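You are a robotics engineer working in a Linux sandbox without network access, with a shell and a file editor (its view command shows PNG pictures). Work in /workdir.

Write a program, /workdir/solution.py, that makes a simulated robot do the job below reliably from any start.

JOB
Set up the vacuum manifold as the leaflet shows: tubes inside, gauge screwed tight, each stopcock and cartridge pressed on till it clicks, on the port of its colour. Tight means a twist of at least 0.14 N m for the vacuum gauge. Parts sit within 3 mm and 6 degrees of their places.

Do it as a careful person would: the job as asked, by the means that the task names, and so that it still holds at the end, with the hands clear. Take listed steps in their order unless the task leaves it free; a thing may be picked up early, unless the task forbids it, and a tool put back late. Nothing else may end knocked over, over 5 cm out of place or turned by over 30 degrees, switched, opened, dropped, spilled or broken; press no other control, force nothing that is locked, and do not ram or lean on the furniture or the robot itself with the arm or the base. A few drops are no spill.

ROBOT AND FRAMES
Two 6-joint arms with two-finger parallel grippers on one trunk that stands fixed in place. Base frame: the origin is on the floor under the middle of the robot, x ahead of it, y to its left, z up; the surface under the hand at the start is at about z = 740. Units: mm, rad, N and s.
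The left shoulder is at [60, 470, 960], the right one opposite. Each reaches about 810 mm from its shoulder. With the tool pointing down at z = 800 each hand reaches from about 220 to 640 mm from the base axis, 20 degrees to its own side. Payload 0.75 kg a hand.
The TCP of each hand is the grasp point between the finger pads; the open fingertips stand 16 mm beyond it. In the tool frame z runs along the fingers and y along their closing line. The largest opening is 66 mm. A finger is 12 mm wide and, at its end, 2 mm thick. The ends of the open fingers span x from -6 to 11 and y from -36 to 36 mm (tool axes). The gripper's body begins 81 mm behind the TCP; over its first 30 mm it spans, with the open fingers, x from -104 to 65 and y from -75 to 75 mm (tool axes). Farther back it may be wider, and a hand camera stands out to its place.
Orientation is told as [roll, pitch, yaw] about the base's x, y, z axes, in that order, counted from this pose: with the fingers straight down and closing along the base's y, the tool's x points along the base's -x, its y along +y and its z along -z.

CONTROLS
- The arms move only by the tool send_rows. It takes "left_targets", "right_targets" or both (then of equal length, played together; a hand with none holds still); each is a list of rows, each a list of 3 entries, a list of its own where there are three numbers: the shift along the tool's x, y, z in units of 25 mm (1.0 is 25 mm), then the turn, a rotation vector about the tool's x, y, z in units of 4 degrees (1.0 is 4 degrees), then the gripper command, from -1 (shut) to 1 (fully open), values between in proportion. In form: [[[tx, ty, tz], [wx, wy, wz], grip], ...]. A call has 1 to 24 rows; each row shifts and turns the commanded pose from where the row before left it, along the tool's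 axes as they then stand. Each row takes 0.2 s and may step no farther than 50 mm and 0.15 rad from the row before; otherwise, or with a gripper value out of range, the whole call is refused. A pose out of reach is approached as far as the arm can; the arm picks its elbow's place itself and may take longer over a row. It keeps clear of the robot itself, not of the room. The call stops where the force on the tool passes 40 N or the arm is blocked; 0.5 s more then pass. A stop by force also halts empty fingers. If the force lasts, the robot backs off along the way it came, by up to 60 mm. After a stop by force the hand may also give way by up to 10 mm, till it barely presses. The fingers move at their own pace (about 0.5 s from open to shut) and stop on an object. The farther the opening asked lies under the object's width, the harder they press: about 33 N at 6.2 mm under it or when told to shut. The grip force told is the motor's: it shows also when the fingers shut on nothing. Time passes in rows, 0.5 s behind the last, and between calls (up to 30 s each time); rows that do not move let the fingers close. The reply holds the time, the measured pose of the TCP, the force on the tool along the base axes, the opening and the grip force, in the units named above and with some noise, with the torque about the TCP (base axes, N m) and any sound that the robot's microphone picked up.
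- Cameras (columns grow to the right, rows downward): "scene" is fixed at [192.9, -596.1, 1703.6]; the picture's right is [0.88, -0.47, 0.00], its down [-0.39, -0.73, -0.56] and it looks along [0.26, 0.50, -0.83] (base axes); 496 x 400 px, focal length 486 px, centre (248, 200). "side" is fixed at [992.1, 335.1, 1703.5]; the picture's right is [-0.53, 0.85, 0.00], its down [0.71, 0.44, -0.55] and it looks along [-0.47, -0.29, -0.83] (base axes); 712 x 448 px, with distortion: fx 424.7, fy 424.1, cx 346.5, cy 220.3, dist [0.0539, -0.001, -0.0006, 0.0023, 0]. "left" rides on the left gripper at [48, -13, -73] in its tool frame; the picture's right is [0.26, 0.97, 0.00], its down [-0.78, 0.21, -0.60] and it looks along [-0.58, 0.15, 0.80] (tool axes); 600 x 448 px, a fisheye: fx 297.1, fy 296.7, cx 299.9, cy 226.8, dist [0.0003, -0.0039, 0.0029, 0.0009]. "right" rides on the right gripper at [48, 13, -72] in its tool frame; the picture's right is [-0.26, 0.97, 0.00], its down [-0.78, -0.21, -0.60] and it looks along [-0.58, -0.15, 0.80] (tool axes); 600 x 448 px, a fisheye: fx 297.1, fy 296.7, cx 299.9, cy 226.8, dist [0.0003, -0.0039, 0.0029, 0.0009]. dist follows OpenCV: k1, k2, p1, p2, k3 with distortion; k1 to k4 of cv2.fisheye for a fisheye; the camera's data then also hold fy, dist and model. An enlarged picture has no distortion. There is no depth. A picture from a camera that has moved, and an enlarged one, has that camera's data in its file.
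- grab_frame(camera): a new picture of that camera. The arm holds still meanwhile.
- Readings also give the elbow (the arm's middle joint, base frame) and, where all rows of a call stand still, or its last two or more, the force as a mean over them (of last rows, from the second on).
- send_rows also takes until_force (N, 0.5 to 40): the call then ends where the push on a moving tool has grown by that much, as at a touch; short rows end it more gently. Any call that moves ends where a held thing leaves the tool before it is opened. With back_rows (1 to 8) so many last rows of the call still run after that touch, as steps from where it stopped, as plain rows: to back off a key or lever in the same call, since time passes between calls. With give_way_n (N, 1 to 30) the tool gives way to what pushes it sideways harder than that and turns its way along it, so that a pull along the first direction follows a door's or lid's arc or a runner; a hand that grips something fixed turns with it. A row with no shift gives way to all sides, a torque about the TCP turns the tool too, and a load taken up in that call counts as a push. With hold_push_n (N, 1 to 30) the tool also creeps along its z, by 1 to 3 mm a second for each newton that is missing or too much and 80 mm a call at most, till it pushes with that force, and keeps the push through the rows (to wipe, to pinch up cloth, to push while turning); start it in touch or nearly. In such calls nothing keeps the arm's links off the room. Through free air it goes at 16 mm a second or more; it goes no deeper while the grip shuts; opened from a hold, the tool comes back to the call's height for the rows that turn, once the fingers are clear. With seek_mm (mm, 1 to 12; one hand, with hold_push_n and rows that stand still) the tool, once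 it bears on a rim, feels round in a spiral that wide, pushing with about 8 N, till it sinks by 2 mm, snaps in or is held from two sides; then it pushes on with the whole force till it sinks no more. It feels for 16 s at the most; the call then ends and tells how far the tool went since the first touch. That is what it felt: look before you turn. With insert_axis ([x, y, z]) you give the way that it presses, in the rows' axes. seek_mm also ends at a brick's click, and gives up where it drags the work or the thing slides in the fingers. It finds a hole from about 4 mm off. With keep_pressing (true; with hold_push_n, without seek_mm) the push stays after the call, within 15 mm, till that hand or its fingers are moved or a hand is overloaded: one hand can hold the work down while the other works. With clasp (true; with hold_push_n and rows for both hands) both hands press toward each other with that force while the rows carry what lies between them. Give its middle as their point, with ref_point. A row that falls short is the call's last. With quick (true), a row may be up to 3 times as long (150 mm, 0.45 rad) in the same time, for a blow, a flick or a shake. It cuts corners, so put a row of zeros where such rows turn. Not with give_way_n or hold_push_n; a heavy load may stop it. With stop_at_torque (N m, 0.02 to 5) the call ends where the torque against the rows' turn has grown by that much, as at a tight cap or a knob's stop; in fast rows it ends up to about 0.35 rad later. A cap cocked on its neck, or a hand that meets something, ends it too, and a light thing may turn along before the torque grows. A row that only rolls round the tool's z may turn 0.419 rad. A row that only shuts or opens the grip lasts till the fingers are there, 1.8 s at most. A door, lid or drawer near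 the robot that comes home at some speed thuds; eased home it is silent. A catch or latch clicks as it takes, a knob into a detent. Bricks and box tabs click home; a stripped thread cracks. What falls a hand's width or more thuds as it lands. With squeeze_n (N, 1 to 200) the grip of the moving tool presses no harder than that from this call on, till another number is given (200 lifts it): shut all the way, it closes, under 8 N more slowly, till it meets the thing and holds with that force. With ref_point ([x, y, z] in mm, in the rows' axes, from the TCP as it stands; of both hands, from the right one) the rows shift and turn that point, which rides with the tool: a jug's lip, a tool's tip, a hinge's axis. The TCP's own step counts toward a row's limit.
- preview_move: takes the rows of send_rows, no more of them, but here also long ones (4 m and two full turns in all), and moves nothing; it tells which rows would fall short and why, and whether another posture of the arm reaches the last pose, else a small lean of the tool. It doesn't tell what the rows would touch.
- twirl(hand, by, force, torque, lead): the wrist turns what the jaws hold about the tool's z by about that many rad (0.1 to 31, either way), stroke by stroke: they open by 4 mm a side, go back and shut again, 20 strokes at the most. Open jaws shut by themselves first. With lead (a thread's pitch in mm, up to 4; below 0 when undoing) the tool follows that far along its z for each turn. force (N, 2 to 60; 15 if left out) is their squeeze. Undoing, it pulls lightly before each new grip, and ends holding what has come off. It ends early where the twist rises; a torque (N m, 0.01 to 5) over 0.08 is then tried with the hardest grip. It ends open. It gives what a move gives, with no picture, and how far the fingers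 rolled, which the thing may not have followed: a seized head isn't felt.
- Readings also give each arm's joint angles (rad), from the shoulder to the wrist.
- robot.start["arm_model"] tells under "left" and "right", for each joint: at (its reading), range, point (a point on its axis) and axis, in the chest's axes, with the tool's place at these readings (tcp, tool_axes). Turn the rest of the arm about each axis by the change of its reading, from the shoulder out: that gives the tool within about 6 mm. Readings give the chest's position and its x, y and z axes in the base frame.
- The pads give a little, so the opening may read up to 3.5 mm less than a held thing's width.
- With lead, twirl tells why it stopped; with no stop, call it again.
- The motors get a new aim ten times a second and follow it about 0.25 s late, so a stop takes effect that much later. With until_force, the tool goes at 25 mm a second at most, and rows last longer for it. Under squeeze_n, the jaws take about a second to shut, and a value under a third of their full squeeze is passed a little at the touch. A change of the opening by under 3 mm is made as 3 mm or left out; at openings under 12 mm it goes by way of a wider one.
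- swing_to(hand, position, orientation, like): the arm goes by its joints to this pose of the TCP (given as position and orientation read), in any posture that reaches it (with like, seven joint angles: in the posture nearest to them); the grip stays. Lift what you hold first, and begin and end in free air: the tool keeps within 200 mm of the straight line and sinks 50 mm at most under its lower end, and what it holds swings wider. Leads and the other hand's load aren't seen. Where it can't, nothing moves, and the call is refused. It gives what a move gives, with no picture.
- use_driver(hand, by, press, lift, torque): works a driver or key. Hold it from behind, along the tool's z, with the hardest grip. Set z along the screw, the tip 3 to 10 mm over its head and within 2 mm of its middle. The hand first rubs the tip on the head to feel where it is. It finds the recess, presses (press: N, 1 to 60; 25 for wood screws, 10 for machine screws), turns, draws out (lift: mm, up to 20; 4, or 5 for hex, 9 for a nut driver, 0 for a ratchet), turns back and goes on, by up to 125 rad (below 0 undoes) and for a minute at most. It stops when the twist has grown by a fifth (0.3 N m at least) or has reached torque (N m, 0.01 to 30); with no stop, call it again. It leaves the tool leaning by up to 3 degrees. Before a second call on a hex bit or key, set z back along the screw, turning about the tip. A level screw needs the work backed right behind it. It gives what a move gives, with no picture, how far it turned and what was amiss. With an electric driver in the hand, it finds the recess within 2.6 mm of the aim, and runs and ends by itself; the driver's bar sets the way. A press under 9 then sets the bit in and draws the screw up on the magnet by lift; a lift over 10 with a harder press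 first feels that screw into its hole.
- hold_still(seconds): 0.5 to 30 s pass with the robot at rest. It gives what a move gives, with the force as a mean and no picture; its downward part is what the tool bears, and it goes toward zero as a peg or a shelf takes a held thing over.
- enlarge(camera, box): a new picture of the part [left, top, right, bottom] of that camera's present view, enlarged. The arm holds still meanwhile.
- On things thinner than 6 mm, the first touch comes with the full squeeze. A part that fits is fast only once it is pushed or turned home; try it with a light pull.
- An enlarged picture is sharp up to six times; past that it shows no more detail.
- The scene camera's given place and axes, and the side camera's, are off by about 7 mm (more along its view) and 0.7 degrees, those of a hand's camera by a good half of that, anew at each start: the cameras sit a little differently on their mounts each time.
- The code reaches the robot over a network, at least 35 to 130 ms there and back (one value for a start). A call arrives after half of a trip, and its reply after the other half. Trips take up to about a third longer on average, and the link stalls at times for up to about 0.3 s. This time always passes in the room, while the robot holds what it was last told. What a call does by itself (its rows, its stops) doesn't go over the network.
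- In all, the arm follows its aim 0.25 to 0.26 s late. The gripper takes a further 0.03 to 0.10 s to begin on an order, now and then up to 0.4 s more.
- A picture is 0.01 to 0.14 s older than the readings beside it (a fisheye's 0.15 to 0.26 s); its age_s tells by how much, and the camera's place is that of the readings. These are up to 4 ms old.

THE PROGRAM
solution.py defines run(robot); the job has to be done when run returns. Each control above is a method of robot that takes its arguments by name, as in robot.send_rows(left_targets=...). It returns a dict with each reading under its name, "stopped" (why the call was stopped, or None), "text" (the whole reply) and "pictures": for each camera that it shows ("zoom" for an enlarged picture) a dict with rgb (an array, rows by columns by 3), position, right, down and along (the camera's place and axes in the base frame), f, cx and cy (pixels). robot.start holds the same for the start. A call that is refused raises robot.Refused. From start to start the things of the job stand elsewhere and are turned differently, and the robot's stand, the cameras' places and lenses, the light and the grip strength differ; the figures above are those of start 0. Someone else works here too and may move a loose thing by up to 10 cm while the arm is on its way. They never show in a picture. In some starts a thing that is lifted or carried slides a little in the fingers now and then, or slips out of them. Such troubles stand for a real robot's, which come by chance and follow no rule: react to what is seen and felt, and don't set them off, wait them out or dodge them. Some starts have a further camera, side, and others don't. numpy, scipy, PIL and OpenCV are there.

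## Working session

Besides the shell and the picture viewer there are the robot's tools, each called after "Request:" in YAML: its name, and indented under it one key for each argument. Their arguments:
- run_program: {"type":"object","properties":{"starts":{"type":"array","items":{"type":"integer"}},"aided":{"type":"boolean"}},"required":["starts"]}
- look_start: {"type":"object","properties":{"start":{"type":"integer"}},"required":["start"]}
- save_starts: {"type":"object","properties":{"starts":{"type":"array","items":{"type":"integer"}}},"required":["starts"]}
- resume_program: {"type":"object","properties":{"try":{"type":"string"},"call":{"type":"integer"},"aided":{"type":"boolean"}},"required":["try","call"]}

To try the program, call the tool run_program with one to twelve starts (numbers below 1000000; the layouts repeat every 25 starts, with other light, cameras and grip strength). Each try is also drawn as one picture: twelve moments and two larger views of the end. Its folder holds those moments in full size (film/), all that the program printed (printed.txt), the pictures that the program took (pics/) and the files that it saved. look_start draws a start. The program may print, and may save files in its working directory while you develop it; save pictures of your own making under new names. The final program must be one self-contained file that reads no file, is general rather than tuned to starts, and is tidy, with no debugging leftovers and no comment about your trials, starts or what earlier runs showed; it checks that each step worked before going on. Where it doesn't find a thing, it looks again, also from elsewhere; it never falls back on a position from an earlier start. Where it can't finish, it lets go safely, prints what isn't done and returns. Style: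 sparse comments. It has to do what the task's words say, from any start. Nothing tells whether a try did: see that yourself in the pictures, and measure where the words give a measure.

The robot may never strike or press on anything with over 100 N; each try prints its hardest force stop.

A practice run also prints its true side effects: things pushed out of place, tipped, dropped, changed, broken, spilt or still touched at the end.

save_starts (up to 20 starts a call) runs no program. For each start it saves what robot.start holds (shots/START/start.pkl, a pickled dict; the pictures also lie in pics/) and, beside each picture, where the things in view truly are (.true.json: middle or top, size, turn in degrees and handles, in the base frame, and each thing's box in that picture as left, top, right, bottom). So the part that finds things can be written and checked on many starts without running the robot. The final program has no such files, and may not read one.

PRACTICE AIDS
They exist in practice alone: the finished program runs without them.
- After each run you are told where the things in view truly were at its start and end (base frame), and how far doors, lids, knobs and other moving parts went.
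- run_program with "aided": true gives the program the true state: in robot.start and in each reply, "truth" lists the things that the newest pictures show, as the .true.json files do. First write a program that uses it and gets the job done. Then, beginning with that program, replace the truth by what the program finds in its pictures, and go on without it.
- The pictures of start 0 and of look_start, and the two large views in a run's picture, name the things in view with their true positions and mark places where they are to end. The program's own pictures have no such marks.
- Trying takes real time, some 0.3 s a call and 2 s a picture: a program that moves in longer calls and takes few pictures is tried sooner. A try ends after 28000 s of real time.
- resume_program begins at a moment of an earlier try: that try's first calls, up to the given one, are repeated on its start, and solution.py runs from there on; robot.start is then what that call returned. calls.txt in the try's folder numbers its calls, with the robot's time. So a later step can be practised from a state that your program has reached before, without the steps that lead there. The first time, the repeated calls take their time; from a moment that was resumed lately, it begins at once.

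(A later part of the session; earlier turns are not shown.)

```bash
cd /workdir; cat src/h_job.py
```

```text
# ---------------------------------------------------------------- the job

THREAD_TOP = -4.6  # the gauge's foot under the port's top as the thread begins
GAUGE_SEAT = -9.7
SOCKET = 9.0  # how deep a stopcock or a cartridge sits
STROKE = 2.6
TIGHT = 0.27  # N m as read, of which up to 0.1 is the wrist's friction


class Job(Handling):
    berth = port_hues = gauge_port = None

    def prepare(self):
        for arm in self.arms:
            home = self.home(arm)
            angles = Rotation.from_matrix(home[:3, :3] @ DOWN).as_euler('xyz')
            self.call('swing_to', hand=arm.side, position=list(home[:3, 3]), orientation=list(angles),
                      like=[0, 0, 0, 1.7, 0, 1.4, 0])
            arm.aim = home
        self.jaws((self.left, OPEN), (self.right, OPEN))
        room = self.room
        for thing in room.things:
            room.forget(thing)
        for arm, things in ((self.left, [room.carrier, room.lid, room.tank]),
                            (self.right, [room.cocks, room.cartridges, room.tubes, room.tank])):
            side = np.sign(arm.shoulder[1])
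            points = [(x, side * y) for x, y in ((420, 300), (600, 320), (480, 80), (330, 200), (600, 200), (480, 450),
                                                 (660, 420), (330, 400), (400, 0))]
            for point in points:
                self.travel(arm, self.look_pose(arm, [*point, TABLE], 340))
                if self.calibrate_lens(arm):
                    break
            else:
                raise Failed(f'the {arm.side} camera does not show the fingers')
            self.survey(arm, things, points)
            if room.tank.spot is not None:
                self.locate(arm, room.tank)
            self.park(arm)
        for thing in room.things:
            if thing.spot is None:
                raise Failed(f'the {thing.name} is not found')

    def strain(self, T):
        """How far the hands would have to overreach to work on the tank at the pose T."""
        left, right, lid = self.left, self.right, RIM - LID_PLUG + PORT_TOP
        gauge, port, knob = apply(T, [(*GAUGE_PORT, lid + 45), (*PORTS[0], lid + 95), np.add(KNOB, [0, 0, RIM + 15])])
        return (3 * max(right.stretch(pinch(0, 0, gauge)) - 565, 0)
                + max(right.stretch(pinch(right.bearing(port), 30, port)) - 560, 0)
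                + max(left.stretch(pinch(0, 0, knob)) - 570, 0))

    def tank_place(self):
        """A free place for the tank at which the right hand reaches all the ports and the left hand its middle."""
        tank, options = self.room.tank, []
        for x, y, yaw in itertools.product(range(300, 500, 10), range(-60, 121, 10), range(-125, -50, 5)):
            T = shift(x, y, TABLE) @ spin(yaw)
            if apply(T, [(-130, -58, 0), (130, -58, 0)])[:, 0].min() > 240:
                options.append((self.strain(T) + 0.03 * apart(T, tank.pose)[0] + 5 * apart(T, tank.pose)[1], T))
        clearance = self.room.obstacles(skip=self.room.stack())
        ring = Shape(8).rect(-130, 130, -58, 58, 0).points
        walls = np.vstack([ring + [0, 0, z] for z in (3, 14, 26, 45, 80)])
        best = np.inf, tank.pose
        for cost, T in sorted(options, key=lambda option: option[0]):
            if cost > best[0]:
                break
            least = clearance(apply(T, walls), table=False)
            if least > 8 and cost + 2 * max(25 - least, 0) < best[0]:
                way = np.vstack([apply(between(tank.pose, T, share), walls) for share in (0.2, 0.4, 0.6, 0.8)])
                if clearance(way, table=False) > 8:
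                    best = cost + 2 * max(25 - least, 0), T
        return best[1]

    def grip_tank(self, goal):
        """Both hands take the tank by its end walls; tells whether they hold it."""
        tank, beside_tubes = self.room.tank, 10 * bool(self.room.carrier.parts)
        clearance, tilts = self.room.obstacles(skip=self.room.stack()), range(0, 50, 5)
        for arm, end in ((self.left, -125.7), (self.right, 125.7)):
            grips = [pinch(90, tilt, (end, beside_tubes, RIM - 16)) for tilt in tilts]
            # Near full stretch the joints' friction reads as a large force.
            merits = [min(0.5, *self.merits(arm, [tank.pose @ grip, goal @ grip], 34, 45, clearance))
                      - max(arm.stretch(tank.pose @ grip) - 470, 0) / 200 - lean / 400
                      for lean, grip in zip(tilts, grips)]
            before, grip = tank.pose, grips[np.argmax(merits)]
            seen = self.reach_for(arm, tank, grip, 34, 40)
            # The two hands may still disagree a little on where the tank is.
            if seen is None and (apart(before, tank.pose)[0] > 35 or self.reach_for(arm, tank, grip, 34, 40) is None):
                return False
        self.jaws((self.left, 0.0), (self.right, 0.0))
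        return all(4 < arm.gap < 13 for arm in self.arms)

    def carry_tank(self, goal):
        """Slides the tank as long as an arm is far stretched, and lifts it a little for the rest of the way."""
        tank = self.room.tank
        grips = {arm: inv(tank.pose) @ arm.place() for arm in self.arms}
        for _ in range(8):
            start = tank.pose
            count = int(max(apart(start, goal)[0], 130 * apart(start, goal)[1]) / 5) + 2
            poses = [start] * 3 + [between(start, goal, (i + 1) / count) for i in range(count)] + [goal] * 5
            stretch = np.max([[arm.stretch(T @ grips[arm]) for T in poses] for arm in self.arms], axis=0)
            lift = np.r_[0.35, 0.7, np.ones(count + 2), 0.7, 0.35, 0, 0] * np.clip((520 - stretch) / 40, 0, 1)
            poses = [shift(z=6 * share) @ T for share, T in zip(lift, poses)]
            with suppress(Stopped):
                self.send({arm: arm.rows_along([arm.solve(T @ grips[arm]) for T in poses], -5 * lift)
                           for arm in self.arms})
            self.room.put(tank, between(*(arm.place() @ inv(grips[arm]) for arm in self.arms), 0.5))
            if apart(tank.pose, goal)[0] < 12 or min(arm.gap for arm in self.arms) < 4:
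                return

    def draw_tank(self):
        """Moves the tank to where the right hand can work on all of it."""
        tank = self.room.tank
        for _ in range(4):
            goal = self.tank_place()
            if apart(tank.pose, goal)[0] < 20 and apart(tank.pose, goal)[1] < 0.2:
                self.berth = tank.pose
                return
            if self.grip_tank(goal):
                self.carry_tank(goal)
            self.jaws((self.left, 34), (self.right, 34))
            for arm in self.arms:
                self.rise(arm, 45)
            self.park(self.right)
            self.locate(self.left, tank)
        raise Failed('the tank cannot be drawn near')

    def astray(self):
        """Whether the tank, not yet shut, has been moved from where it was drawn to a place that is harder to reach."""
        tank = self.room.tank
        if self.berth is None or self.room.lid.height > TABLE or apart(tank.pose, self.berth)[0] < 25:
            return False
        return self.strain(tank.pose) > self.strain(self.berth) + 15 or tank.spot[0] < 280

    def put_back(self, arm):
        """Sets what the hand holds down where it came from."""
        thing, origin = arm.held.thing, arm.held.origin
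        self.set_down(arm, origin)
        if arm is self.left:
            thing.stand(origin, TABLE)

    def draw_tank_back(self):
        for arm in self.arms:
            if arm.held:
                self.put_back(arm)
            self.park(arm)
        self.draw_tank()
        self.park(self.left)
        if len(self.room.carrier.parts) == len(PORTS):
            self.centre_carrier()

    def grip_for(self, thing, point, opening, rise):
        """A grip of the left hand across the carrier or the lid that also suits its way into the tank."""
        arm, options = self.left, list(itertools.product((0, 180), range(0, 35, 5)))
        grips, over = [pinch(heading, tilt, point) for heading, tilt in options], shift(z=RIM) @ self.room.tank.pose
        merits = np.minimum(self.merits(arm, thing.pose @ grips, opening, rise, self.room.obstacles(skip=[thing])),
                            self.merits(arm, over @ grips, opening, 25, lambda _: 10))
        return grips[np.argmax(merits - np.array(options)[:, 1] / 150)]

    def draw_lid(self, distance):
        """Slides the lid toward the left shoulder by its middle port, which a leaning hand reaches from farther off."""
        arm, lid = self.left, self.room.lid
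        port, clearance = (*PORTS[3], PORT_TOP - 2.5), self.room.obstacles(skip=[lid])
        step = shift(*distance * unit((arm.shoulder - lid.pose[:3, 3]) * [1, 1, 0]))
        grips = [pinch(heading, tilt, port) for heading in (90, -90) for tilt in range(15, 60, 5)]
        merits = np.minimum(*(self.merits(arm, T @ grips, 27, 40, clearance) for T in (lid.pose, step @ lid.pose)))
        seen = self.reach_for(arm, lid, grips[merits.argmax()], 27, 40)
        if seen is None:
            return
        if self.close_on(arm, lid, seen, port, 17, [port]):
            self.slide(arm, step @ arm.place(), step=5, free=False)
            lid.put(arm.place() @ arm.held.pose)
        self.let_go(arm, 27, 50)

    def fetch(self, thing, point, width, opening, load):
        arm = self.left
        for _ in range(5):
            grip = self.grip_for(thing, point, opening, 60)
            if thing is self.room.lid and arm.stretch(thing.pose @ grip) > 580:
                self.draw_lid(arm.stretch(thing.pose @ grip) - 545)
                continue
            seen = self.reach_for(arm, thing, grip, opening, 40)
            if seen is None:
                continue
            if self.close_on(arm, thing, seen, point, width, thing.body.corners()):
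                if thing.height == TABLE and not thing.fallen:
                    thing.origin = seen
                thing.carried, arm.load, arm.held.origin = True, load, thing.origin
                self.rise(arm, 40)
                self.inspect(arm)
                return
            self.rise(arm, 40)
        raise Failed(f'the {thing.name} could not be taken')

    def watch(self):
        """Where the tank is for the left hand, from one picture of the right camera that also shows what is held."""
        arm, tank = self.left, self.room.tank
        here = arm.place() @ arm.held.pose
        X = inv(self.right.place() @ self.right.lens)
        corners = np.vstack([apply(here, arm.held.corners), apply(tank.pose, tank.body.corners())])
        view = self.picture(self.right, apply(X, corners))
        view.blockers.append((hand_solids(arm.gap), X @ arm.place(), 3.0))
        held = refit(view, arm.held.shape, X @ here, (4, 0.015), [range(-12, 13, 3)] * 2 + [(-4, 0, 4), [0], [0], [0]])
        seen = self.measure(self.right, tank, view, [(arm.held.cover, held.X, 1.0)])
        if seen is None:
            return None
        if held.score < 0.7:
            return tank.pose
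        seen = level(here @ inv(self.right.place() @ self.right.lens @ held.X) @ seen)
        # The picture is least sure of the distance, so that is taken from the heights over the table.
        sight = here[:3, 3] - inv(X)[:3, 3]
        return shift(*sight * (tank.pose[2, 3] - seen[2, 3]) / sight[2]) @ seen

    def hover(self, thing):
        """Brings what the left hand holds just over the tank's rim; gives the tank's pose."""
        arm, tank = self.left, self.room.tank
        for leeway in (12, 20, 30):
            before = tank.pose
            self.travel(self.right, self.look_pose(self.right, apply(before, [20, 0, RIM + 45]), 310, (35, 25)), OPEN)
            self.travel(arm, shift(z=RIM + 18) @ before @ inv(arm.held.pose))
            self.inspect(arm)
            seen = self.watch()
            if seen is not None and apart(seen, before)[0] < leeway:
                self.align(arm, seen, RIM + 12)
                closer = self.watch()
                return seen if closer is None or apart(closer, seen)[0] > 7 else closer
            self.park(arm)
            self.locate(self.right, tank)
            if thing is self.room.lid and self.astray():
                break
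        raise Failed(f'the {thing.name} could not be brought over the tank')

    def dip_in(self, rim, dip):
        """Dips one end of the held thing into the rim, leads it up to the wall there, and levels it lower down."""
        arm = self.left
        poses = [rim @ twist([x, 0, z, 0, np.radians(dip) * share, 0]) @ inv(arm.held.pose)
                 for x, z, share in ((-3, 5 + 2 * dip, 1), (-3, -1, 1), (1, -2, 1), (1, -9, 0.5), (0, -15, 0))]
        self.slide(arm, poses[0], step=4)
        self.settle(arm, poses[0], arm.held.pose[:3, 3], 1.0, 4)
        self.follow(arm, arm.line([arm.place()] + poses[1:], 2), free=False)
        return self.inspect(arm) and self.height_over(arm, rim) < -9 and lean_of(arm.place() @ arm.held.pose) < 2.2

    def set_in(self, thing, seat, dip, opening, rise):
        """Lowers the carrier or the lid onto its seat in the tank and lets go."""
        arm = self.left
        for aside in ASIDE:
            goal = self.hover(thing) @ shift(z=seat)
            if (self.dip_in(goal @ shift(*aside, RIM - seat), dip)
                    and (RIM - seat < 25 or self.lower(arm, goal, 10, step=6) < 25)
                    and self.lower(arm, goal, -3, push=1.5, step=2.5) < 4.5):
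                thing.stand(goal, TABLE + seat)
                self.let_go(arm, opening, rise)
                return
            self.lower(arm, goal, RIM - seat + 20)
        raise Failed(f'the {thing.name} does not go into the tank')

    def sits(self, arm, thing):
        """Looks whether the carrier or the lid lies level on its seat."""
        seen = self.locate(arm, thing)
        return lean_of(seen) < 1.8 and abs(seen[2, 3] - thing.height) < 4

    def put_in_tank(self, thing, seat, dip, point, width, opening, rise, load):
        arm = self.left
        for _ in range(3):
            if thing.fallen and not arm.held:
                self.park(self.right)
                far, angle = apart(self.locate(arm, thing), shift(z=seat) @ self.room.tank.pose)
                if far < 9 and angle < 0.04:
                    thing.stand(thing.pose, TABLE + seat)
                    if self.sits(arm, thing):
                        return self.park(arm)
            if not arm.held:
                self.fetch(thing, point, width, opening, load)
            self.set_in(thing, seat, dip, opening - 2, rise)
            if self.sits(arm, thing):
                return self.park(arm)
        raise Failed(f'the {thing.name} does not sit in the tank')

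    def put_carrier(self):
        self.put_in_tank(self.room.carrier, TANK_FLOOR, 4.5, KNOB, 18, 32, 70, 1.5)

    def centre_carrier(self):
        """The carrier has some play, and the tubes push it aside: slides it back to the middle of the tank."""
        arm, tank, carrier = self.left, self.room.tank, self.room.carrier
        holes = np.c_[PORTS, np.zeros(len(PORTS))]
        self.park(self.right)
        for leeway in (1.3, 1.6, 2.0, 2.4, 2.8):
            rim, seen = self.locate(arm, tank), self.measure(arm, carrier)
            seen = self.locate(arm, carrier) if seen is None else seen
            miss, turn = (apply(rim, [0, 0, RIM]) - apply(seen, [0, 0, 30]))[:2], wrap(yaw_of(rim) - yaw_of(seen))
            if np.abs(apply(shift(*miss) @ seen @ spin(turn), holes) - apply(seen, holes)).max() < leeway:
                return
            seen = self.reach_for(arm, carrier, self.grip_for(carrier, KNOB_TOP, 28, 40), 28, 45)
            if seen is not None and self.close_on(arm, carrier, seen, KNOB_TOP, 18, [KNOB_TOP]):
                goal = shift(*miss) @ seen @ spin(turn) @ inv(arm.held.pose)
                self.slide(arm, goal)
                self.settle(arm, goal, arm.held.pose[:3, 3], 0.7)
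                self.let_go(arm, 28, 50)
        raise Failed('the tube carrier cannot be centred')

    def put_lid(self):
        self.put_in_tank(self.room.lid, RIM - LID_PLUG, 2.5, BAR, 29.5, 46, 50, 3.5)

    def take(self, rack, key, seat, opening, depth):
        """The right hand takes a part out of its rack, in a grip that also suits its seat."""
        if key not in rack.parts:
            self.stand_up(rack, key)
        arm, (kind, position) = self.right, rack.parts[key]
        part, tilts = Part(kind), [0] if kind is GAUGE else range(15, 50, 5)
        headings = HEADINGS[np.abs(wrap(2 * HEADINGS)) <= 50] if kind is STOPCOCK else HEADINGS
        for _ in range(4):
            clearance, options = self.room.obstacles(without=key), []
            for tilt in tilts:
                grips = [pinch(heading, tilt, kind.point) for heading in headings]
                here = self.merits(arm, rack.pose @ shift(*position) @ grips, opening, 60, clearance)
                there = self.merits(arm, seat @ grips, opening, depth + 20, clearance)
                merits = np.minimum(here, there if kind is STOPCOCK else there.max()) + 0.05 * here
                options.append((merits.max() - abs(tilt - 27) / 100, tilt, grips[merits.argmax()]))
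            local = shift(*position) @ max(options)[2]
            seen = self.reach_for(arm, rack, local, opening, kind.length - kind.grip + 20)
            if seen is None:
                continue
            if self.close_on(arm, part, seen @ shift(*position), kind.point, 2 * kind.radius, kind.corners):
                del rack.parts[key]
                self.room.part, part.carried = part, True
                self.rise(arm, rack.body.points[:, 2].max() - kind.foot + 12, 5)
                self.inspect(arm)
                return
            self.rise(arm, 40)
        raise Failed(f'a {kind.name} could not be taken')

    def facing(self, thing, seat, opening, depth):
        """The seat of the held round part, turned to where the hand has most room."""
        seats = np.array([seat @ spin(heading) for heading in HEADINGS])
        poses = thing.pose @ seats @ inv(self.right.held.pose)
        return seats[self.merits(self.right, poses, opening, depth + 20, self.room.obstacles()).argmax()]

    def put_tube(self, i):
        arm, carrier = self.right, self.room.carrier
        position = (*PORTS[i], 4.0)
        if ('tube', i) in carrier.parts:
            return
        if not arm.held:
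            self.take(self.room.tubes, ('tube', 4 - i), carrier.pose @ shift(*position) @ shift(z=12), 27, RIM - 20)
        for aside in ASIDE:
            seat = self.facing(carrier, shift(*position) @ shift(*aside, 12), 27, RIM - 20) @ shift(z=-12)
            goal = self.present(arm, carrier, seat, [RIM - TANK_FLOOR + 12, HOLE_TOP + 4])
            self.align(arm, goal, HOLE_TOP + 1, 1.4)
            if self.lower(arm, goal, HOLE_TOP - 16) < HOLE_TOP - 10:
                self.lower(arm, goal, 10)
                carrier.parts['tube', i] = TUBE, position
                self.let_go(arm, 22, 60)
                return
            self.rise(arm, 30)
        raise Failed('a tube does not go into the carrier')

    def roll(self, goal, height, angle, push=0.0, step=0.1):
        """Rolls the right wrist to this angle, with the gauge's axis kept on the port's."""
        arm = self.right
        yaw, turn = yaw_of(inv(goal) @ arm.place() @ arm.held.pose), angle - arm.q[5]
        turns = np.linspace(0, np.degrees(turn), int(abs(turn) / step) + 2)[1:]
        path = [arm.solve(goal @ shift(z=height) @ spin(yaw - t) @ inv(arm.held.pose)) for t in turns]
        with suppress(Stopped):
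            self.send({arm: arm.rows_along(path, push) + arm.still(2)})

    def twist_felt(self):
        return self.right.reply['right_wrist_torque'][2]

    def start_gauge(self):
        """Sets the held gauge into its port and turns it into the thread; gives the port's pose."""
        arm, lid = self.right, self.room.lid
        for aside in ASIDE:
            seat = shift(*np.add(GAUGE_PORT, aside), PORT_TOP)
            seat = seat @ spin(np.degrees(arm.solve(lid.pose @ seat @ inv(arm.held.pose))[5] + STROKE))
            goal = self.present(arm, lid, seat, [30, 8])
            self.align(arm, goal, 4)
            self.lower(arm, goal, THREAD_TOP - 1, push=1.5, step=2)
            if self.height_over(arm, goal) < THREAD_TOP + 2.5:
                arm.held.fast = True
                self.roll(goal, THREAD_TOP - 1.5, STROKE, push=2)
                self.inspect(arm)
                if self.height_over(arm, goal) < THREAD_TOP + 1.2:
                    return goal
                self.roll(goal, THREAD_TOP + 3, -STROKE - 0.3)
                arm.held.fast = False
            self.rise(arm, 25)
        raise Failed('the gauge does not find its thread')

    def tighten_gauge(self, goal):
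        """Screws the gauge down stroke by stroke, in a grip that slips before the thread could strip."""
        arm = self.right
        for stroke in range(1, 9):
            height = max(THREAD_TOP - 1.25 * stroke, GAUGE_SEAT)
            self.jaws((arm, 52))
            self.roll(goal, height, -STROKE, step=0.13)
            self.jaws((arm, 0.0), squeeze_n=22 if stroke < 5 else 30)
            if arm.gap < 34:
                arm.held.lost = True
                raise Lost('the gauge has come out of its port')
            tight = 0
            for _ in range(20):
                if arm.q[5] > (STROKE + 0.2 if tight else STROKE - 0.3):
                    break
                turn = 0.15 if tight else min(1.0 if stroke > 1 else 2.5, STROKE - arm.q[5])
                self.roll(goal, height - 1, arm.q[5] + turn, push=0.5, step=0.04 if tight else 0.08)
                tight = tight + 1 if self.twist_felt() > TIGHT else 0
                if tight > 1:
                    return
        raise Failed('the gauge does not get tight')

    def put_gauge(self):
        arm, lid = self.right, self.room.lid
        if ('gauge', 0) in lid.parts:
            return
        if self.port_hues is None:
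            self.port_hues = self.read_colours(lid, range(len(PORTS)))
        if not arm.held:
            self.take(self.room.cocks, ('gauge', 0), lid.pose @ shift(*GAUGE_PORT, PORT_TOP), 56, 20)
        if not arm.held.fast:
            self.gauge_port = self.start_gauge()
        self.tighten_gauge(self.gauge_port)
        lid.parts['gauge', 0] = GAUGE, (*GAUGE_PORT, PORT_TOP + GAUGE_SEAT)
        self.let_go(arm, 56, 45)

    def read_colours(self, thing, keys):
        """The hues, as complex numbers, of these ports or parts of the thing."""
        thing.hues = {}
        self.locate(self.right, thing, lambda: all(abs(thing.hues.get(key, 0)) > 0.08 for key in keys))
        return np.array([thing.hues[key] for key in keys])

    def match(self, rack):
        """For each port, the key of the rack's part that has its colour."""
        keys = [key for key, (kind, _) in rack.parts.items() if kind is not GAUGE]
        misses = np.abs(np.angle(np.outer(self.port_hues, self.read_colours(rack, keys).conj())))
        return [keys[j] for j in linear_sum_assignment(misses ** 2)[1]]

    def press(self, goal, kind):
        """Presses the held part down and eases off again, harder each time, till it clicks."""
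        arm = self.right
        for push in (10, 13, 16, 19):
            if arm.held.fast:
                return
            if self.height_over(arm, goal) < -2.5:
                self.inspect(arm)
            # A stopcock cannot be turned once it has clicked.
            if kind is STOPCOCK and self.inspect(arm) and abs(yaw_of(inv(goal) @ arm.place() @ arm.held.pose)) > 1.5:
                self.lower(arm, goal, 0.5, push=1, step=2)
            seated = arm.solve(shift(z=-0.5) @ goal @ inv(arm.held.pose))
            ramp = push * np.array([0.3, 0.5, 0.7, 0.85, 1, 1, 1, 1, 0.7, 0.4, 0.15, 0.05])
            with suppress(Stopped):
                self.follow(arm, [seated] * len(ramp), ramp, free=False)

    def straighten(self):
        """A cartridge has some play in its socket: sets it upright before it is let go."""
        arm = self.right
        for _ in range(3):
            if not self.inspect(arm) or lean_of(arm.place() @ arm.held.pose) < 1.1:
                return
            with suppress(Stopped):
                self.lower(arm, level(arm.place() @ arm.held.pose), 0, push=1, step=1)

    def put_part(self, rack, kind, i, height):
        """Presses the part that has the colour of port i home at this height of the lid."""
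        arm, lid, opening = self.right, self.room.lid, 34
        if (kind.name, i) in lid.parts:
            return
        if not rack.order:
            rack.order = self.match(rack)
        if not arm.held:
            self.take(rack, rack.order[i], lid.pose @ shift(*PORTS[i], height), opening - 2, SOCKET)
        for aside in ASIDE:
            if arm.held.fast:
                break
            seat = shift(*np.add(PORTS[i], aside), height)
            if kind is CARTRIDGE:
                seat = self.facing(lid, seat, opening, SOCKET)
            goal, short = self.insert(arm, lid, seat, SOCKET)
            if short < SOCKET - 2:
                self.press(goal, kind)
            if not arm.held.fast:
                self.rise(arm, 25)
        if not arm.held.fast:
            raise Failed(f'a {kind.name} does not click in')
        lid.parts[kind.name, i], arm.held.thing.carried = (kind, (*PORTS[i], height)), False
        if kind is CARTRIDGE:
            self.straighten()
        self.let_go(arm, opening, 50)

    def put_cock(self, i):
        self.put_part(self.room.cocks, STOPCOCK, i, PORT_TOP - SOCKET)

    def put_cartridge(self, i):
        self.put_part(self.room.cartridges, CARTRIDGE, i, PORT_TOP + STOPCOCK.length - 2 * SOCKET)

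    def check(self):
        """Looks whether the lid still lies on the tank and each port bears the cartridge of its colour."""
        lid = self.room.lid
        hues = self.read_colours(lid, [(CARTRIDGE.name, i) for i in range(len(PORTS))])
        if np.abs(np.angle(hues / self.port_hues)).max() > 0.6 or not self.sits(self.right, lid):
            raise Failed('the manifold does not look as it should')
        self.park(self.right)

    def regain(self):
        """Brings the hands into free air after a mishap, notes what has fallen, and frees the left for a new grip."""
        for arm in self.arms:
            held = arm.held
            if held and (held.lost or not held.thing.carried):
                if held.thing.carried:
                    held.thing.drop(held.last)
                self.let_go(arm, min(arm.gap + 20, OPEN), 20)
            elif not held and arm.grip == 0:
                self.jaws((arm, min(arm.gap + 20, OPEN)))
        for arm in self.arms:
            if not (arm.held and arm.held.fast):
                self.back_off(arm)
        for arm in self.arms:
            if arm.held and (arm is self.left or arm.held.thing.fallen):
                self.put_back(arm)

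    def attempt(self, step, *arguments):
        """Does a step, and takes it up again after a mishap."""
        for tries_left in range(4, -1, -1):
            try:
                if self.astray():
                    self.draw_tank_back()
                return step(*arguments)
            except Failed as failure:
                if not tries_left:
                    raise
                print('Trying again:', failure)
                with suppress(Failed):
                    self.regain()

    def give_up(self):
        """Puts what the hands hold back, or else down where they are, and takes them out of the way."""
        with suppress(Failed):
            self.regain()
        for arm in self.arms:
            with suppress(Failed):
                if arm.held and not arm.held.fast:
                    self.put_back(arm)
            with suppress(Failed):
                if arm.held and not arm.held.fast:
                    self.sink(arm)
            with suppress(Failed):
                if arm.held:
                    self.let_go(arm, OPEN, 50)
                self.park(arm)

    def steps(self):
        def each(name, step):
            return [(f'{name} {i + 1}', step, i) for i in range(len(PORTS))]

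        return [('finding the things', self.prepare), ('drawing the tank near', self.draw_tank),
                ('tube carrier', self.put_carrier), *each('tube', self.put_tube),
                ('centring the carrier', self.centre_carrier), ('lid', self.put_lid), ('gauge', self.put_gauge),
                *each('stopcock', self.put_cock), *each('cartridge', self.put_cartridge), ('last check', self.check)]


def run(robot):
    job = Job(robot)
    steps = job.steps()
    for i, (_, step, *arguments) in enumerate(steps):
        try:
            job.attempt(step, *arguments)
        except Exception as failure:
            print(f'Stopped: {failure}. Not done:', ', '.join(name for name, *_ in steps[i:]))
            job.give_up()
            return
    print('The manifold is set up.')
```

```bash
cd /workdir; cat src/f_skills.py; cat src/e_room.py
```

```text
# ---------------------------------------------------------------- moving and looking

LOOKS = [(0, 0, 260), (-40, 0, 340), (60, 0, 340), (0, 90, 320), (0, -90, 320), (-40, 50, 240), (-40, -50, 240)]
SWEEP = np.array(list(itertools.product((280, 430, 580), range(-600, 601, 150))))


class Skills:
    """Moves and looks of both hands."""

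    def __init__(self, robot):
        self.robot = robot
        self.left, self.right = self.arms = [Arm(robot, 'left'), Arm(robot, 'right')]
        self.room = Room(self.arms)

    def call(self, control, **arguments):
        try:
            reply = getattr(self.robot, control)(**arguments)
        except self.robot.Refused as refusal:
            raise Failed(f'{control} was refused: {refusal}') from None
        for arm in self.arms:
            arm.take(reply)
        if self.right.held and ('snap' in reply['text'] or 'click' in reply['text']):
            self.right.held.fast = True
        return reply

    def send(self, rows, **options):
        """Plays the rows of one hand or of both together."""
        count = max(map(len, rows.values()))
        rows = {arm: mine + arm.still(count - len(mine)) for arm, mine in rows.items()}
        for first in range(0, count, 24):
            try:
                reply = self.call('send_rows', **{arm.side + '_targets': mine[first:first + 24]
                                                  for arm, mine in rows.items()}, **options)
                for arm in filter(lambda arm: arm.held, self.arms):
                    leaving = arm in rows and 'left the tool' in (reply['stopped'] or '')
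                    if leaving or arm.gap >= 4:
                        arm.held.last = arm.place() @ arm.held.pose
                    if leaving or arm.gap < 4:
                        arm.held.lost = True
                        raise Lost(f'the {arm.held.name} has slipped out of the fingers')
                if reply['stopped']:
                    raise Stopped(reply['stopped'])
            except Failed:
                for arm in rows:
                    arm.aim = arm.felt_aim()
                raise

    def follow(self, arm, path, push=0.0, free=True):
        self.send({arm: arm.rows_along(path, push) + arm.still(1)})
        if free:
            arm.learn()

    def slide(self, arm, goal, step=8.0, push=0.0, free=True):
        self.follow(arm, arm.line([arm.place(), goal], step), push, free)

    def settle(self, arm, goal, point=(0, 0, PINCH), tolerance=0.8, tries=6):
        """Corrects the pose till a point that rides with the tool is at its goal."""
        for _ in range(tries):
            here = arm.place()
            miss = apply(goal, point) - apply(here, point)
            if np.hypot(*miss[:2]) < tolerance and abs(miss[2]) < 2.5 and apart(here, goal)[1] < 0.015:
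                return
            self.slide(arm, goal)

    def jaws(self, *openings, squeeze_n=200):
        """Sets the opening of each (arm, mm) with the joints' friction unloaded."""
        rows = {}
        for arm, opening in openings:
            rows[arm] = arm.rows_to(arm.lead(arm.q, 0.0))
            arm.grip, arm.push = opening, 0.0
            rows[arm] += arm.still(5 if squeeze_n == 200 else 8)
        self.send(rows, squeeze_n=squeeze_n)

    def travel(self, arm, goal, opening=None):
        """Goes to a pose by way of a height at which the hand and its load clear everything."""
        if arm.stretch(goal) > 600:
            raise Failed(f'the {arm.side} hand cannot reach {goal[:3, 3].round()}')
        clearance, points = self.room.obstacles(), arm.outline(max(arm.gap, opening or 0))
        start = arm.place()
        enough = min(15, clearance(apply(start, points)) - 1, clearance(apply(goal, points)) - 1)
        best = -np.inf, None
        for rise in (0, 20, 45, 80, 130):
            top = max(start[2, 3], goal[2, 3]) + rise
            over, above = (self.raised(arm, T, top if rise else T[2, 3]) for T in (start, goal))
            a, b = arm.solve(over), arm.solve(above)
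            count = int(max(apart(over, above)[0] / 22, np.abs(b - a).max() / 0.08)) + 2
            shares = np.linspace(0, 1, count + 1)[1:]
            path = [a + (b - a) * s for s in (shares + (1 - np.cos(np.pi * shares)) / 2) / 2]
            if rise:
                path = arm.line([start, over], 15) + path + arm.line([above, goal], 12)
            least = clearance(np.vstack([apply(arm.place(q), points) for q in path]))
            best = max(best, (least, path), key=lambda option: option[0])
            if least >= enough:
                break
        if best[0] < min(enough, 3):
            raise Failed(f'the {arm.side} hand has no clear way to {goal[:3, 3].round()}')
        if opening is not None:
            arm.grip = opening
        self.follow(arm, best[1])

    @staticmethod
    def raised(arm, T, height):
        """The pose T at this height, drawn in toward the shoulder as far as needed to reach it."""
        high = shift(z=height - T[2, 3]) @ T
        inward = unit((arm.shoulder - apply(high, arm.wrist)) * [1, 1, 0])
        for _ in range(40):
            if arm.stretch(high) <= max(590, arm.stretch(T)) + 0.01:
                break
            high = shift(*4 * inward) @ high
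        return high

    @staticmethod
    def home(arm):
        return tool(0, 0, arm.shoulder * [1, 0.9, 1] + [270, 0, 30])

    def park(self, arm):
        self.travel(arm, self.home(arm))

    def picture(self, arm, points=None):
        """A view of the hand's camera, enlarged round some points (in the camera's frame) if any are given."""
        if points is None:
            picture = self.robot.grab_frame(camera=arm.side)['pictures'][arm.side]
        else:
            size = arm.fisheye.size
            pixels = arm.fisheye.project(points).clip(0, size)
            low, high = pixels.min(0), pixels.max(0)
            side = np.clip((high - low).max() + 30, 120, size[1])
            corner = np.clip((low + high - side) / 2, 0, size - side)
            box = [int(corner[0]), int(corner[1]), int(corner[0] + side), int(corner[1] + side)]
            picture = self.robot.enlarge(camera=arm.side, box=box)['pictures']['zoom']
        view = View(picture, arm.place() @ arm.lens)
        view.blockers.append((hand_solids(arm.gap), inv(arm.lens), 0.8))
        return view

    def calibrate_lens(self, arm):
        """Finds where the camera sits on the hand from the outline of the open fingers."""
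        shape, X = finger_edges(arm.gap), inv(arm.lens)
        view = self.picture(arm, apply(X, shape.points))
        view.blockers = []
        guesses = [X @ shift(*step) for step in itertools.product(np.arange(-20, 21, 2.0), repeat=3)]
        fits = [Fit(view, shape, guess, (8, 0.005), floor=8) for guess in best_guesses(view, shape, X, guesses, 8)]
        fit = max(fits, key=lambda fit: fit.score)
        if fit.score > 0.8:
            arm.flange = arm.flange @ arm.lens @ fit.X
            arm.lens = inv(fit.X)
        return fit.score > 0.8

    def look_pose(self, arm, point, distance, tilts=(0, 12, 24, 36)):
        """A pose from which the point is seen past the fingertips."""
        sight = arm.lens[:3, 3] + distance * unit(np.array([-0.33, -0.006 * arm.lens[1, 3], 0.94]))
        headings = (0, 20, -20, 45, -45, 80, -80) if tilts[0] == 0 else arm.bearing(point) + np.array([-15, 0, 15])
        poses = [tool(heading, tilt, point) @ shift(*-sight) for tilt in tilts for heading in headings]
        return next((T for T in poses if arm.ease(T) > 0.4), max(poses, key=arm.ease))

    def add_blockers(self, arm, view, target):
        blockers = [(thing.shape(), inv(view.camera) @ thing.pose, 1.0)
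                    for thing in self.room.standing() if thing is not target]
        if arm.held:
            blockers.append((arm.held.cover, inv(arm.lens) @ arm.held.pose, 1.0))
        view.blockers = view.blockers[:1] + blockers

    @staticmethod
    def paints(view, X, rack):
        """Colours of the parts in a rack, by their keys."""
        eye, colours = inv(X)[:3, 3], {}
        for key, (kind, position) in rack.parts.items():
            if kind is not GAUGE:
                z, radius, _ = kind.bands[0]
                toward = np.degrees(np.arctan2(eye[1] - position[1], eye[0] - position[0]))
                points = np.array([apply(shift(*position) @ spin(toward + a), [radius, 0, z + dz])
                                   for a in (-45, -20, 0, 20, 45) for dz in (-1.5, 0, 1.5)])
                points = points[~rack.shape(key).hides(points, eye, 0.3)]
                colours[key] = view.colour(apply(X, points)) if len(points) > 4 else None
        return colours

    def colours(self, view, thing, X):
        """The colours in sight of the lid's ports or of the parts in a rack."""
        colours = {} if thing is self.room.carrier else self.paints(view, X, thing)
        if thing is self.room.lid and not thing.parts:
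            rings = [Shape().ring(PORT_TOP, 6.5, x, y).points for x, y in PORTS]
            colours = {i: view.colour(apply(X, ring)) for i, ring in enumerate(rings)}
        return {key: colour for key, colour in colours.items() if colour is not None}

    @staticmethod
    def plausible(view, thing, fit, least):
        T = view.camera @ fit.X
        return fit.score > least and fit.count >= 60 and lean_of(T) < 8 and abs(T[2, 3] - thing.height) < 22

    def hunt(self, arm, view, thing, centre, radius, yaws):
        """Searches a view for the thing near a point; gives the fit, or None."""
        self.add_blockers(arm, view, thing)
        shape = thing.shape()
        fits = [Fit(view, shape, inv(view.camera) @ T, (15, 0.06))
                for T in search(view, shape, thing.height, centre, radius, yaws)]
        for fit in sorted(fits, key=lambda fit: -fit.score * fit.share ** 0.5):
            if fit.share > 0.55 and self.plausible(view, thing, fit, 0.6):
                fit = best_slot(view, shape, fit, thing.pitch)
                vivid = [saturation(colour) > 0.3 for colour in self.colours(view, thing, fit.X).values()]
                painted = not vivid or (np.mean(vivid) >= 0.5) == (thing is not self.room.tubes)
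                if fit.score > 0.68 and painted and self.room.vacant(thing, view.camera @ fit.X):
                    return fit
        return None

    def survey(self, arm, things, points):
        """Looks at one point after the other till all the things are found."""
        for point, least in zip(points, np.linspace(0.8, 0.7, len(points))):
            missing = [thing for thing in things if thing.spot is None]
            if not missing:
                return
            self.travel(arm, self.look_pose(arm, [*point, TABLE], 340))
            view = self.picture(arm)
            for thing in missing:
                yaws = np.arange(-90 - thing.turns / 2, -90 + thing.turns / 2, 3.0)
                fit = self.hunt(arm, view, thing, point, 160, yaws)
                if fit:
                    thing.put(view.camera @ fit.X)
                    self.room.record(arm, thing, fit)
                    view.camera = arm.place() @ arm.lens
            for thing in missing:
                if thing.spot is not None and self.look_at(arm, thing, *LOOKS[0], least) is None:
                    self.room.forget(thing)

    def measure(self, arm, thing, view=None, blockers=(), pitch=0, least=0.66):
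        """The thing's pose as the hand sees it from where it is, or None if it is not near its place."""
        if thing.fallen:
            return self.close_up(arm, thing, thing.pose, 0.25, nearly(thing.pose, (-0.1, 0, 0.1)))
        shape = thing.shape()
        if view is None:
            view = self.picture(arm, apply(inv(arm.place() @ arm.lens) @ thing.pose, shape.points))
        self.add_blockers(arm, view, thing)
        view.blockers += blockers
        moves = [range(-15, 16, 3), range(-15, 16, 3), [0], [0], [0], (-0.05, 0, 0.05)]
        fit = best_slot(view, shape, refit(view, shape, inv(view.camera) @ thing.pose, (5, 0.025), moves), pitch)
        if not self.plausible(view, thing, fit, least):
            return None
        self.room.record(arm, thing, fit)
        seen = arm.place() @ arm.lens @ fit.X
        far, angle = apart(seen, thing.pose)
        if far > 4 or angle > 0.03:
            self.room.sightings.pop()
            self.room.put(thing, seen)
            self.room.record(arm, thing, fit)
        for key, colour in self.colours(view, thing, fit.X).items():
            thing.hues[key] = thing.hues.get(key, 0) + saturation(colour) ** 2 * np.exp(1j * hue(colour))
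        return arm.place() @ arm.lens @ fit.X

    def fit_fallen(self, view, thing, groups, plane):
        """Fits of a fallen thing near the likeliest poses of each group, the best first."""
        fits = [Fit(view, thing.body, inv(view.camera) @ T, (9, 0.17), frame=thing.middle)
                for poses in groups for T in scan(view, thing.body, poses, plane)]
        fits = [fit for fit in fits if self.room.possible(thing, view.camera[:3, 3], view.camera @ fit.X)]
        merits = [(fit.score - 0.45) * fit.total * thing.credit(view, fit.X) * (fit.share > 0.25) for fit in fits]
        return [fits[i] for i in np.argsort(merits)[::-1] if merits[i] > 0]

    def close_up(self, arm, thing, T, least, *turns):
        """Tries a fallen thing in each set of turns at several depths near the pose T; gives its pose, or None."""
        middle = (T @ thing.middle)[:3, 3]
        view = self.picture(arm, apply(inv(arm.place() @ arm.lens), 2 * apply(T, thing.body.points) - middle))
        self.add_blockers(arm, view, thing)
        places = [middle + share * (middle - view.camera[:3, 3]) for share in np.linspace(-0.09, 0.09, 7)]
        groups = [[shift(*place) @ R @ inv(thing.middle) for R in some] for place in places for some in turns]
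        fits = self.fit_fallen(view, thing, groups, view.camera)
        if not fits or fits[0].score < 0.65 or fits[0].count < 40 or fits[0].share < least:
            return None
        thing.put(view.camera @ fits[0].X)
        return thing.pose

    def find_fallen(self, arm, thing):
        """Searches round the place of the fall, and looks closely at the likeliest finds; gives the thing's pose."""
        tiles = np.array(list(itertools.product(range(-150, 151, 50), repeat=2)))
        fall = (thing.pose @ thing.middle)[:2, 3]
        for centre in [fall, *SWEEP[np.argsort(np.linalg.norm(SWEEP - fall, axis=1))]]:
            look = self.look_pose(arm, [*centre, TABLE + 50], 270)
            if arm.ease(look) < 0:
                continue
            self.travel(arm, look, OPEN)
            view, places = self.picture(arm), []
            groups = [self.room.lying(thing, place) for place in centre + tiles]
            for fit in self.fit_fallen(view, thing, groups, np.eye(4)):
                T = view.camera @ fit.X
                place = (T @ thing.middle)[:2, 3]
                if len(places) < 3 and all(np.linalg.norm(place - other) > 25 for other in places):
                    places.append(place)
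                    turns = thing.rests(), nearly(T, np.linspace(-0.3, 0.3, 5))
                    if self.close_up(arm, thing, T, 0.6, *turns) is not None:
                        return thing.pose
        raise Failed(f'the {thing.name} is not found after its fall')

    def look_at(self, arm, thing, dx, dy, distance, least=0.66):
        """Looks at the whole thing from above and searches for it if it has been moved; gives its pose, or None."""
        centre, middle = thing.spot[:2], thing.height + 0.6 * thing.body.points[:, 2].max()
        self.travel(arm, self.look_pose(arm, [centre[0] + dx, centre[1] + dy, middle], distance),
                    None if arm.held else OPEN)
        seen = self.measure(arm, thing, pitch=thing.pitch, least=least)
        if seen is not None:
            return seen
        view = self.picture(arm)
        fit = self.hunt(arm, view, thing, centre, 150, thing.spot[3] + np.arange(-60, 61, 3.0))
        if not fit:
            return None
        before = thing.pose
        self.room.put(thing, view.camera @ fit.X)
        seen = self.measure(arm, thing, least=least)
        if seen is None:
            self.room.put(thing, before)
        return seen

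    def locate(self, arm, thing, enough=lambda: True):
        """Looks at the thing from one side after the other till it is seen well enough."""
        if thing.fallen:
            return self.find_fallen(arm, thing)
        for look in LOOKS:
            seen = self.look_at(arm, thing, *look)
            if seen is not None and enough():
                return seen
        raise Failed(f'the {thing.name} is not seen well')


# ---------------------------------------------------------------- the room

class Thing:
    """A thing with the parts that stand in it; spot is its x, y, z and yaw. It stands level unless it has fallen."""

    def __init__(self, name, body, turns=360, pitch=0):
        self.name, self.body, self.turns, self.pitch = name, body, turns, pitch
        self.parts, self.slots, self.hues, self.order = {}, {}, {}, None
        self.spot = self.last = self.origin = None
        self.height, self.carried, self.fallen = TABLE, False, False
        self.middle = shift(z=(body.points[:, 2].max() + body.points[:, 2].min()) / 2)

    @property
    def pose(self):
        return self.last if self.fallen else shift(*self.spot[:3]) @ spin(self.spot[3])

    def put(self, T):
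        self.spot, self.last = np.array([T[0, 3], T[1, 3], self.height, yaw_of(T), self.height]), T

    def stand(self, T, height):
        self.height, self.carried, self.fallen = height, False, False
        self.put(T)

    def drop(self, T):
        self.height, self.carried, self.fallen = TABLE, False, True
        self.put(T)

    def rests(self):
        """The ways in which it may lie turned after a fall."""
        tilts = [tip(lean) for lean in (0, -10, 10, -22, 22)] + [spin(90) @ tip(lean) @ spin(-90) for lean in (-20, 20)]
        return [spin(self.spot[3] + yaw) @ tilt for yaw in range(-32, 33, 8) for tilt in tilts]

    def credit(self, view, X):
        return 1.0

    def shape(self, without=None):
        shape = Shape().add(self.body)
        for key, (kind, position) in self.parts.items():
            if key != without:
                shape.add(kind.shape, *position)
        return shape

    def fill(self, kind):
        self.slots.update({(kind.name, i): (kind, (x, 0, kind.foot)) for i, x in enumerate(kind.slots)})
        self.parts = dict(self.slots)
        return self


class Part(Thing):
    """A part that is out of its rack."""

    def __init__(self, kind):
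        super().__init__(kind.name, kind.shape)
        self.kind = kind

    def rests(self):
        return [tip(0), tip(180)] + [spin(yaw) @ tip(lean) for yaw in range(0, 360, 12) for lean in (52, 90)]

    def credit(self, view, X):
        """Tells the part from other things, and one end from the other, by which of its bands show colour."""
        credit = 1.0
        for z, radius, vivid in self.kind.bands:
            ring = Shape(1).ring(z, radius).points
            ring = ring[~self.body.hides(ring, inv(X)[:3, 3], -2)] * [0.85, 0.85, 1]
            colour = view.colour(apply(X, ring)) if len(ring) > 10 else None
            credit *= 0.7 if colour is None else (saturation(colour) > 0.25) == vivid
        return credit


class Held:
    """What a hand holds: the thing, where it stood, its pose in the tool's frame, and the point that is pinched."""

    def __init__(self, thing, origin, held_pose, point, corners):
        self.thing, self.name, self.shape = thing, thing.name, thing.body
        self.pose, self.point, self.corners = held_pose, point, corners
        self.origin, self.last, self.cover, self.fast, self.lost = origin, origin, thing.body.opaque(), False, False


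class Room:
    """What is known of the things, and the sightings from which their places and the arms' errors are estimated."""

    def __init__(self, arms):
        self.arms, self.sightings = arms, []
        self.tank = Thing('tank', tank_shape(), 180)
        self.carrier = Thing('tube carrier', carrier_shape(), 360, 35)
        self.lid = Thing('lid', lid_shape(), 360, 35)
        self.tubes = Thing('tube rack', rack_shape(-105, 105, 32.5), 180, 40).fill(TUBE)
        self.cocks = Thing('stopcock rack', rack_shape(-103, 167, 16), 360, 40).fill(STOPCOCK).fill(GAUGE)
        self.cartridges = Thing('cartridge rack', rack_shape(-105, 105, 27.6), 180, 40).fill(CARTRIDGE)
        self.things = [self.tank, self.carrier, self.lid, self.cocks, self.cartridges, self.tubes]
        self.part = None  # the part that is out of its rack and not yet in its place

    def standing(self):
        things = self.things + [self.part] * bool(self.part and self.part.fallen)
        return [thing for thing in things if thing.spot is not None and not thing.carried]

    def lying(self, thing, place):
        """Poses in which a fallen thing may lie at this place: on the table, or in or on the tank."""
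        turns = [R @ inv(thing.middle) for R in thing.rests()]
        by_tank = (np.abs(apply(inv(self.tank.pose), [*place, 0])[:2]) < [150, 80]).all()
        return [shift(*place, TABLE + support - apply(R, thing.body.points)[:, 2].min()) @ R
                for R in turns for support in ((5, 45, 85, 120) if by_tank else [0])]

    def stack(self):
        """The tank and what is set into it."""
        return [thing for thing in self.standing() if thing is self.tank or thing.height > TABLE]

    def put(self, thing, T):
        """Notes the new place of a thing, and of those that go with it."""
        for other in self.stack() if thing in self.stack() else [thing]:
            other.put(T)

    def forget(self, thing):
        self.sightings = [sighting for sighting in self.sightings if sighting[2] is not thing.spot]
        thing.spot, thing.hues = None, {}

    def vacant(self, thing, T):
        """Whether the thing could stand at T without running through another."""
        middle = apply(T, [(x, 0, 0) for x in (-80, 0, 80)])
        return not any((np.abs(apply(inv(other.pose), middle)[:, :2]) < [100, 30]).all(1).any()
                       for other in self.standing() if other is not thing and other.height == thing.height)

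    def possible(self, thing, eye, T):
        """Whether a fallen thing can lie at T: over the table, and not in line with a like part in its place."""
        sight = unit((T @ thing.middle)[:3, 3] - eye)
        return apply(T, thing.body.points)[:, 2].min() > TABLE - 14 and all(
            np.linalg.norm(np.cross((other.pose @ shift(*position) @ thing.middle)[:3, 3] - eye, sight)) > 9
            for other in self.standing() for kind, position in other.parts.values() if kind.shape is thing.body)

    def obstacles(self, skip=(), without=None):
        """A function that tells how near some points come to the table and to the things."""
        solids = [(inv(thing.pose), thing.shape(without)) for thing in self.standing() if thing not in skip]

        def clearance(points, table=True):
            least = points[:, 2].min() - TABLE if table else np.inf
            for T, shape in solids:
                local = apply(T, points)
                near = local[(np.abs(local - [20, 0, 60]) < [200, 110, 130]).all(1)]
                if len(near):
                    least = min(least, shape.distance(near))
            return least
        return clearance

    def record(self, arm, thing, fit):
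        spread = np.linalg.inv(fit.info + np.diag([1e-4] * 3 + [1] * 3)) + np.diag([1.0] * 3 + [0.003 ** 2] * 3)
        self.sightings = self.sightings[-89:] + [(arm, arm.q.copy(), thing.spot, fit.X, np.linalg.inv(spread))]
        self.calibrate()

    def calibrate(self):
        spots = list({id(spot): spot for _, _, spot, _, _ in self.sightings}.values())
        column = {id(spot): 12 * len(self.arms) + 4 * i for i, spot in enumerate(spots)}
        sigma = np.r_[([0.015] * 6 + [4.0] * 3 + [0.025] * 3) * len(self.arms), [1e3, 1e3, 1.5, 1e2] * len(spots)]
        for round_ in range(4):
            state = [np.r_[arm.offsets, untwist(arm.flange)] for arm in self.arms]
            state += [[0, 0, spot[2] - spot[4], 0] for spot in spots]
            normal, pull = np.diag(sigma ** -2), -np.concatenate(state) / sigma ** 2
            for arm, q, spot, X, weight in self.sightings:
                T, axes, pivots = arm.chain(q + arm.offsets)
                T = T @ arm.flange
                stand = shift(*spot[:3]) @ spin(spot[3])
                error = untwist(inv(T @ arm.lens @ X) @ stand)
                turns = np.vstack([axes, np.zeros((3, 3)), T[:3, :3].T])
                moves = np.cross(turns, spot[:3] - np.vstack([pivots, np.tile(T[:3, 3], (6, 1))]))
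                moves[6:9] = T[:3, :3].T
                turns = np.vstack([-turns, np.zeros((3, 3)), np.radians(UP)])
                moves = np.vstack([-moves, np.eye(3), np.zeros(3)])
                slopes = np.c_[moves @ stand[:3, :3], turns @ stand[:3, :3]]
                if round_:
                    weight = weight / (1 + error @ weight @ error / 12)
                index = np.r_[12 * self.arms.index(arm) + np.arange(12), column[id(spot)] + np.arange(4)]
                normal[np.ix_(index, index)] += slopes @ weight @ slopes.T
                pull[index] -= slopes @ weight @ error
            step = np.linalg.solve(normal, pull)
            for i, arm in enumerate(self.arms):
                arm.offsets = arm.offsets + step[12 * i:12 * i + 6]
                arm.flange = arm.flange @ twist(step[12 * i + 6:12 * i + 12])
            for spot in spots:
                spot[:4] += step[column[id(spot)]:column[id(spot)] + 4]
```

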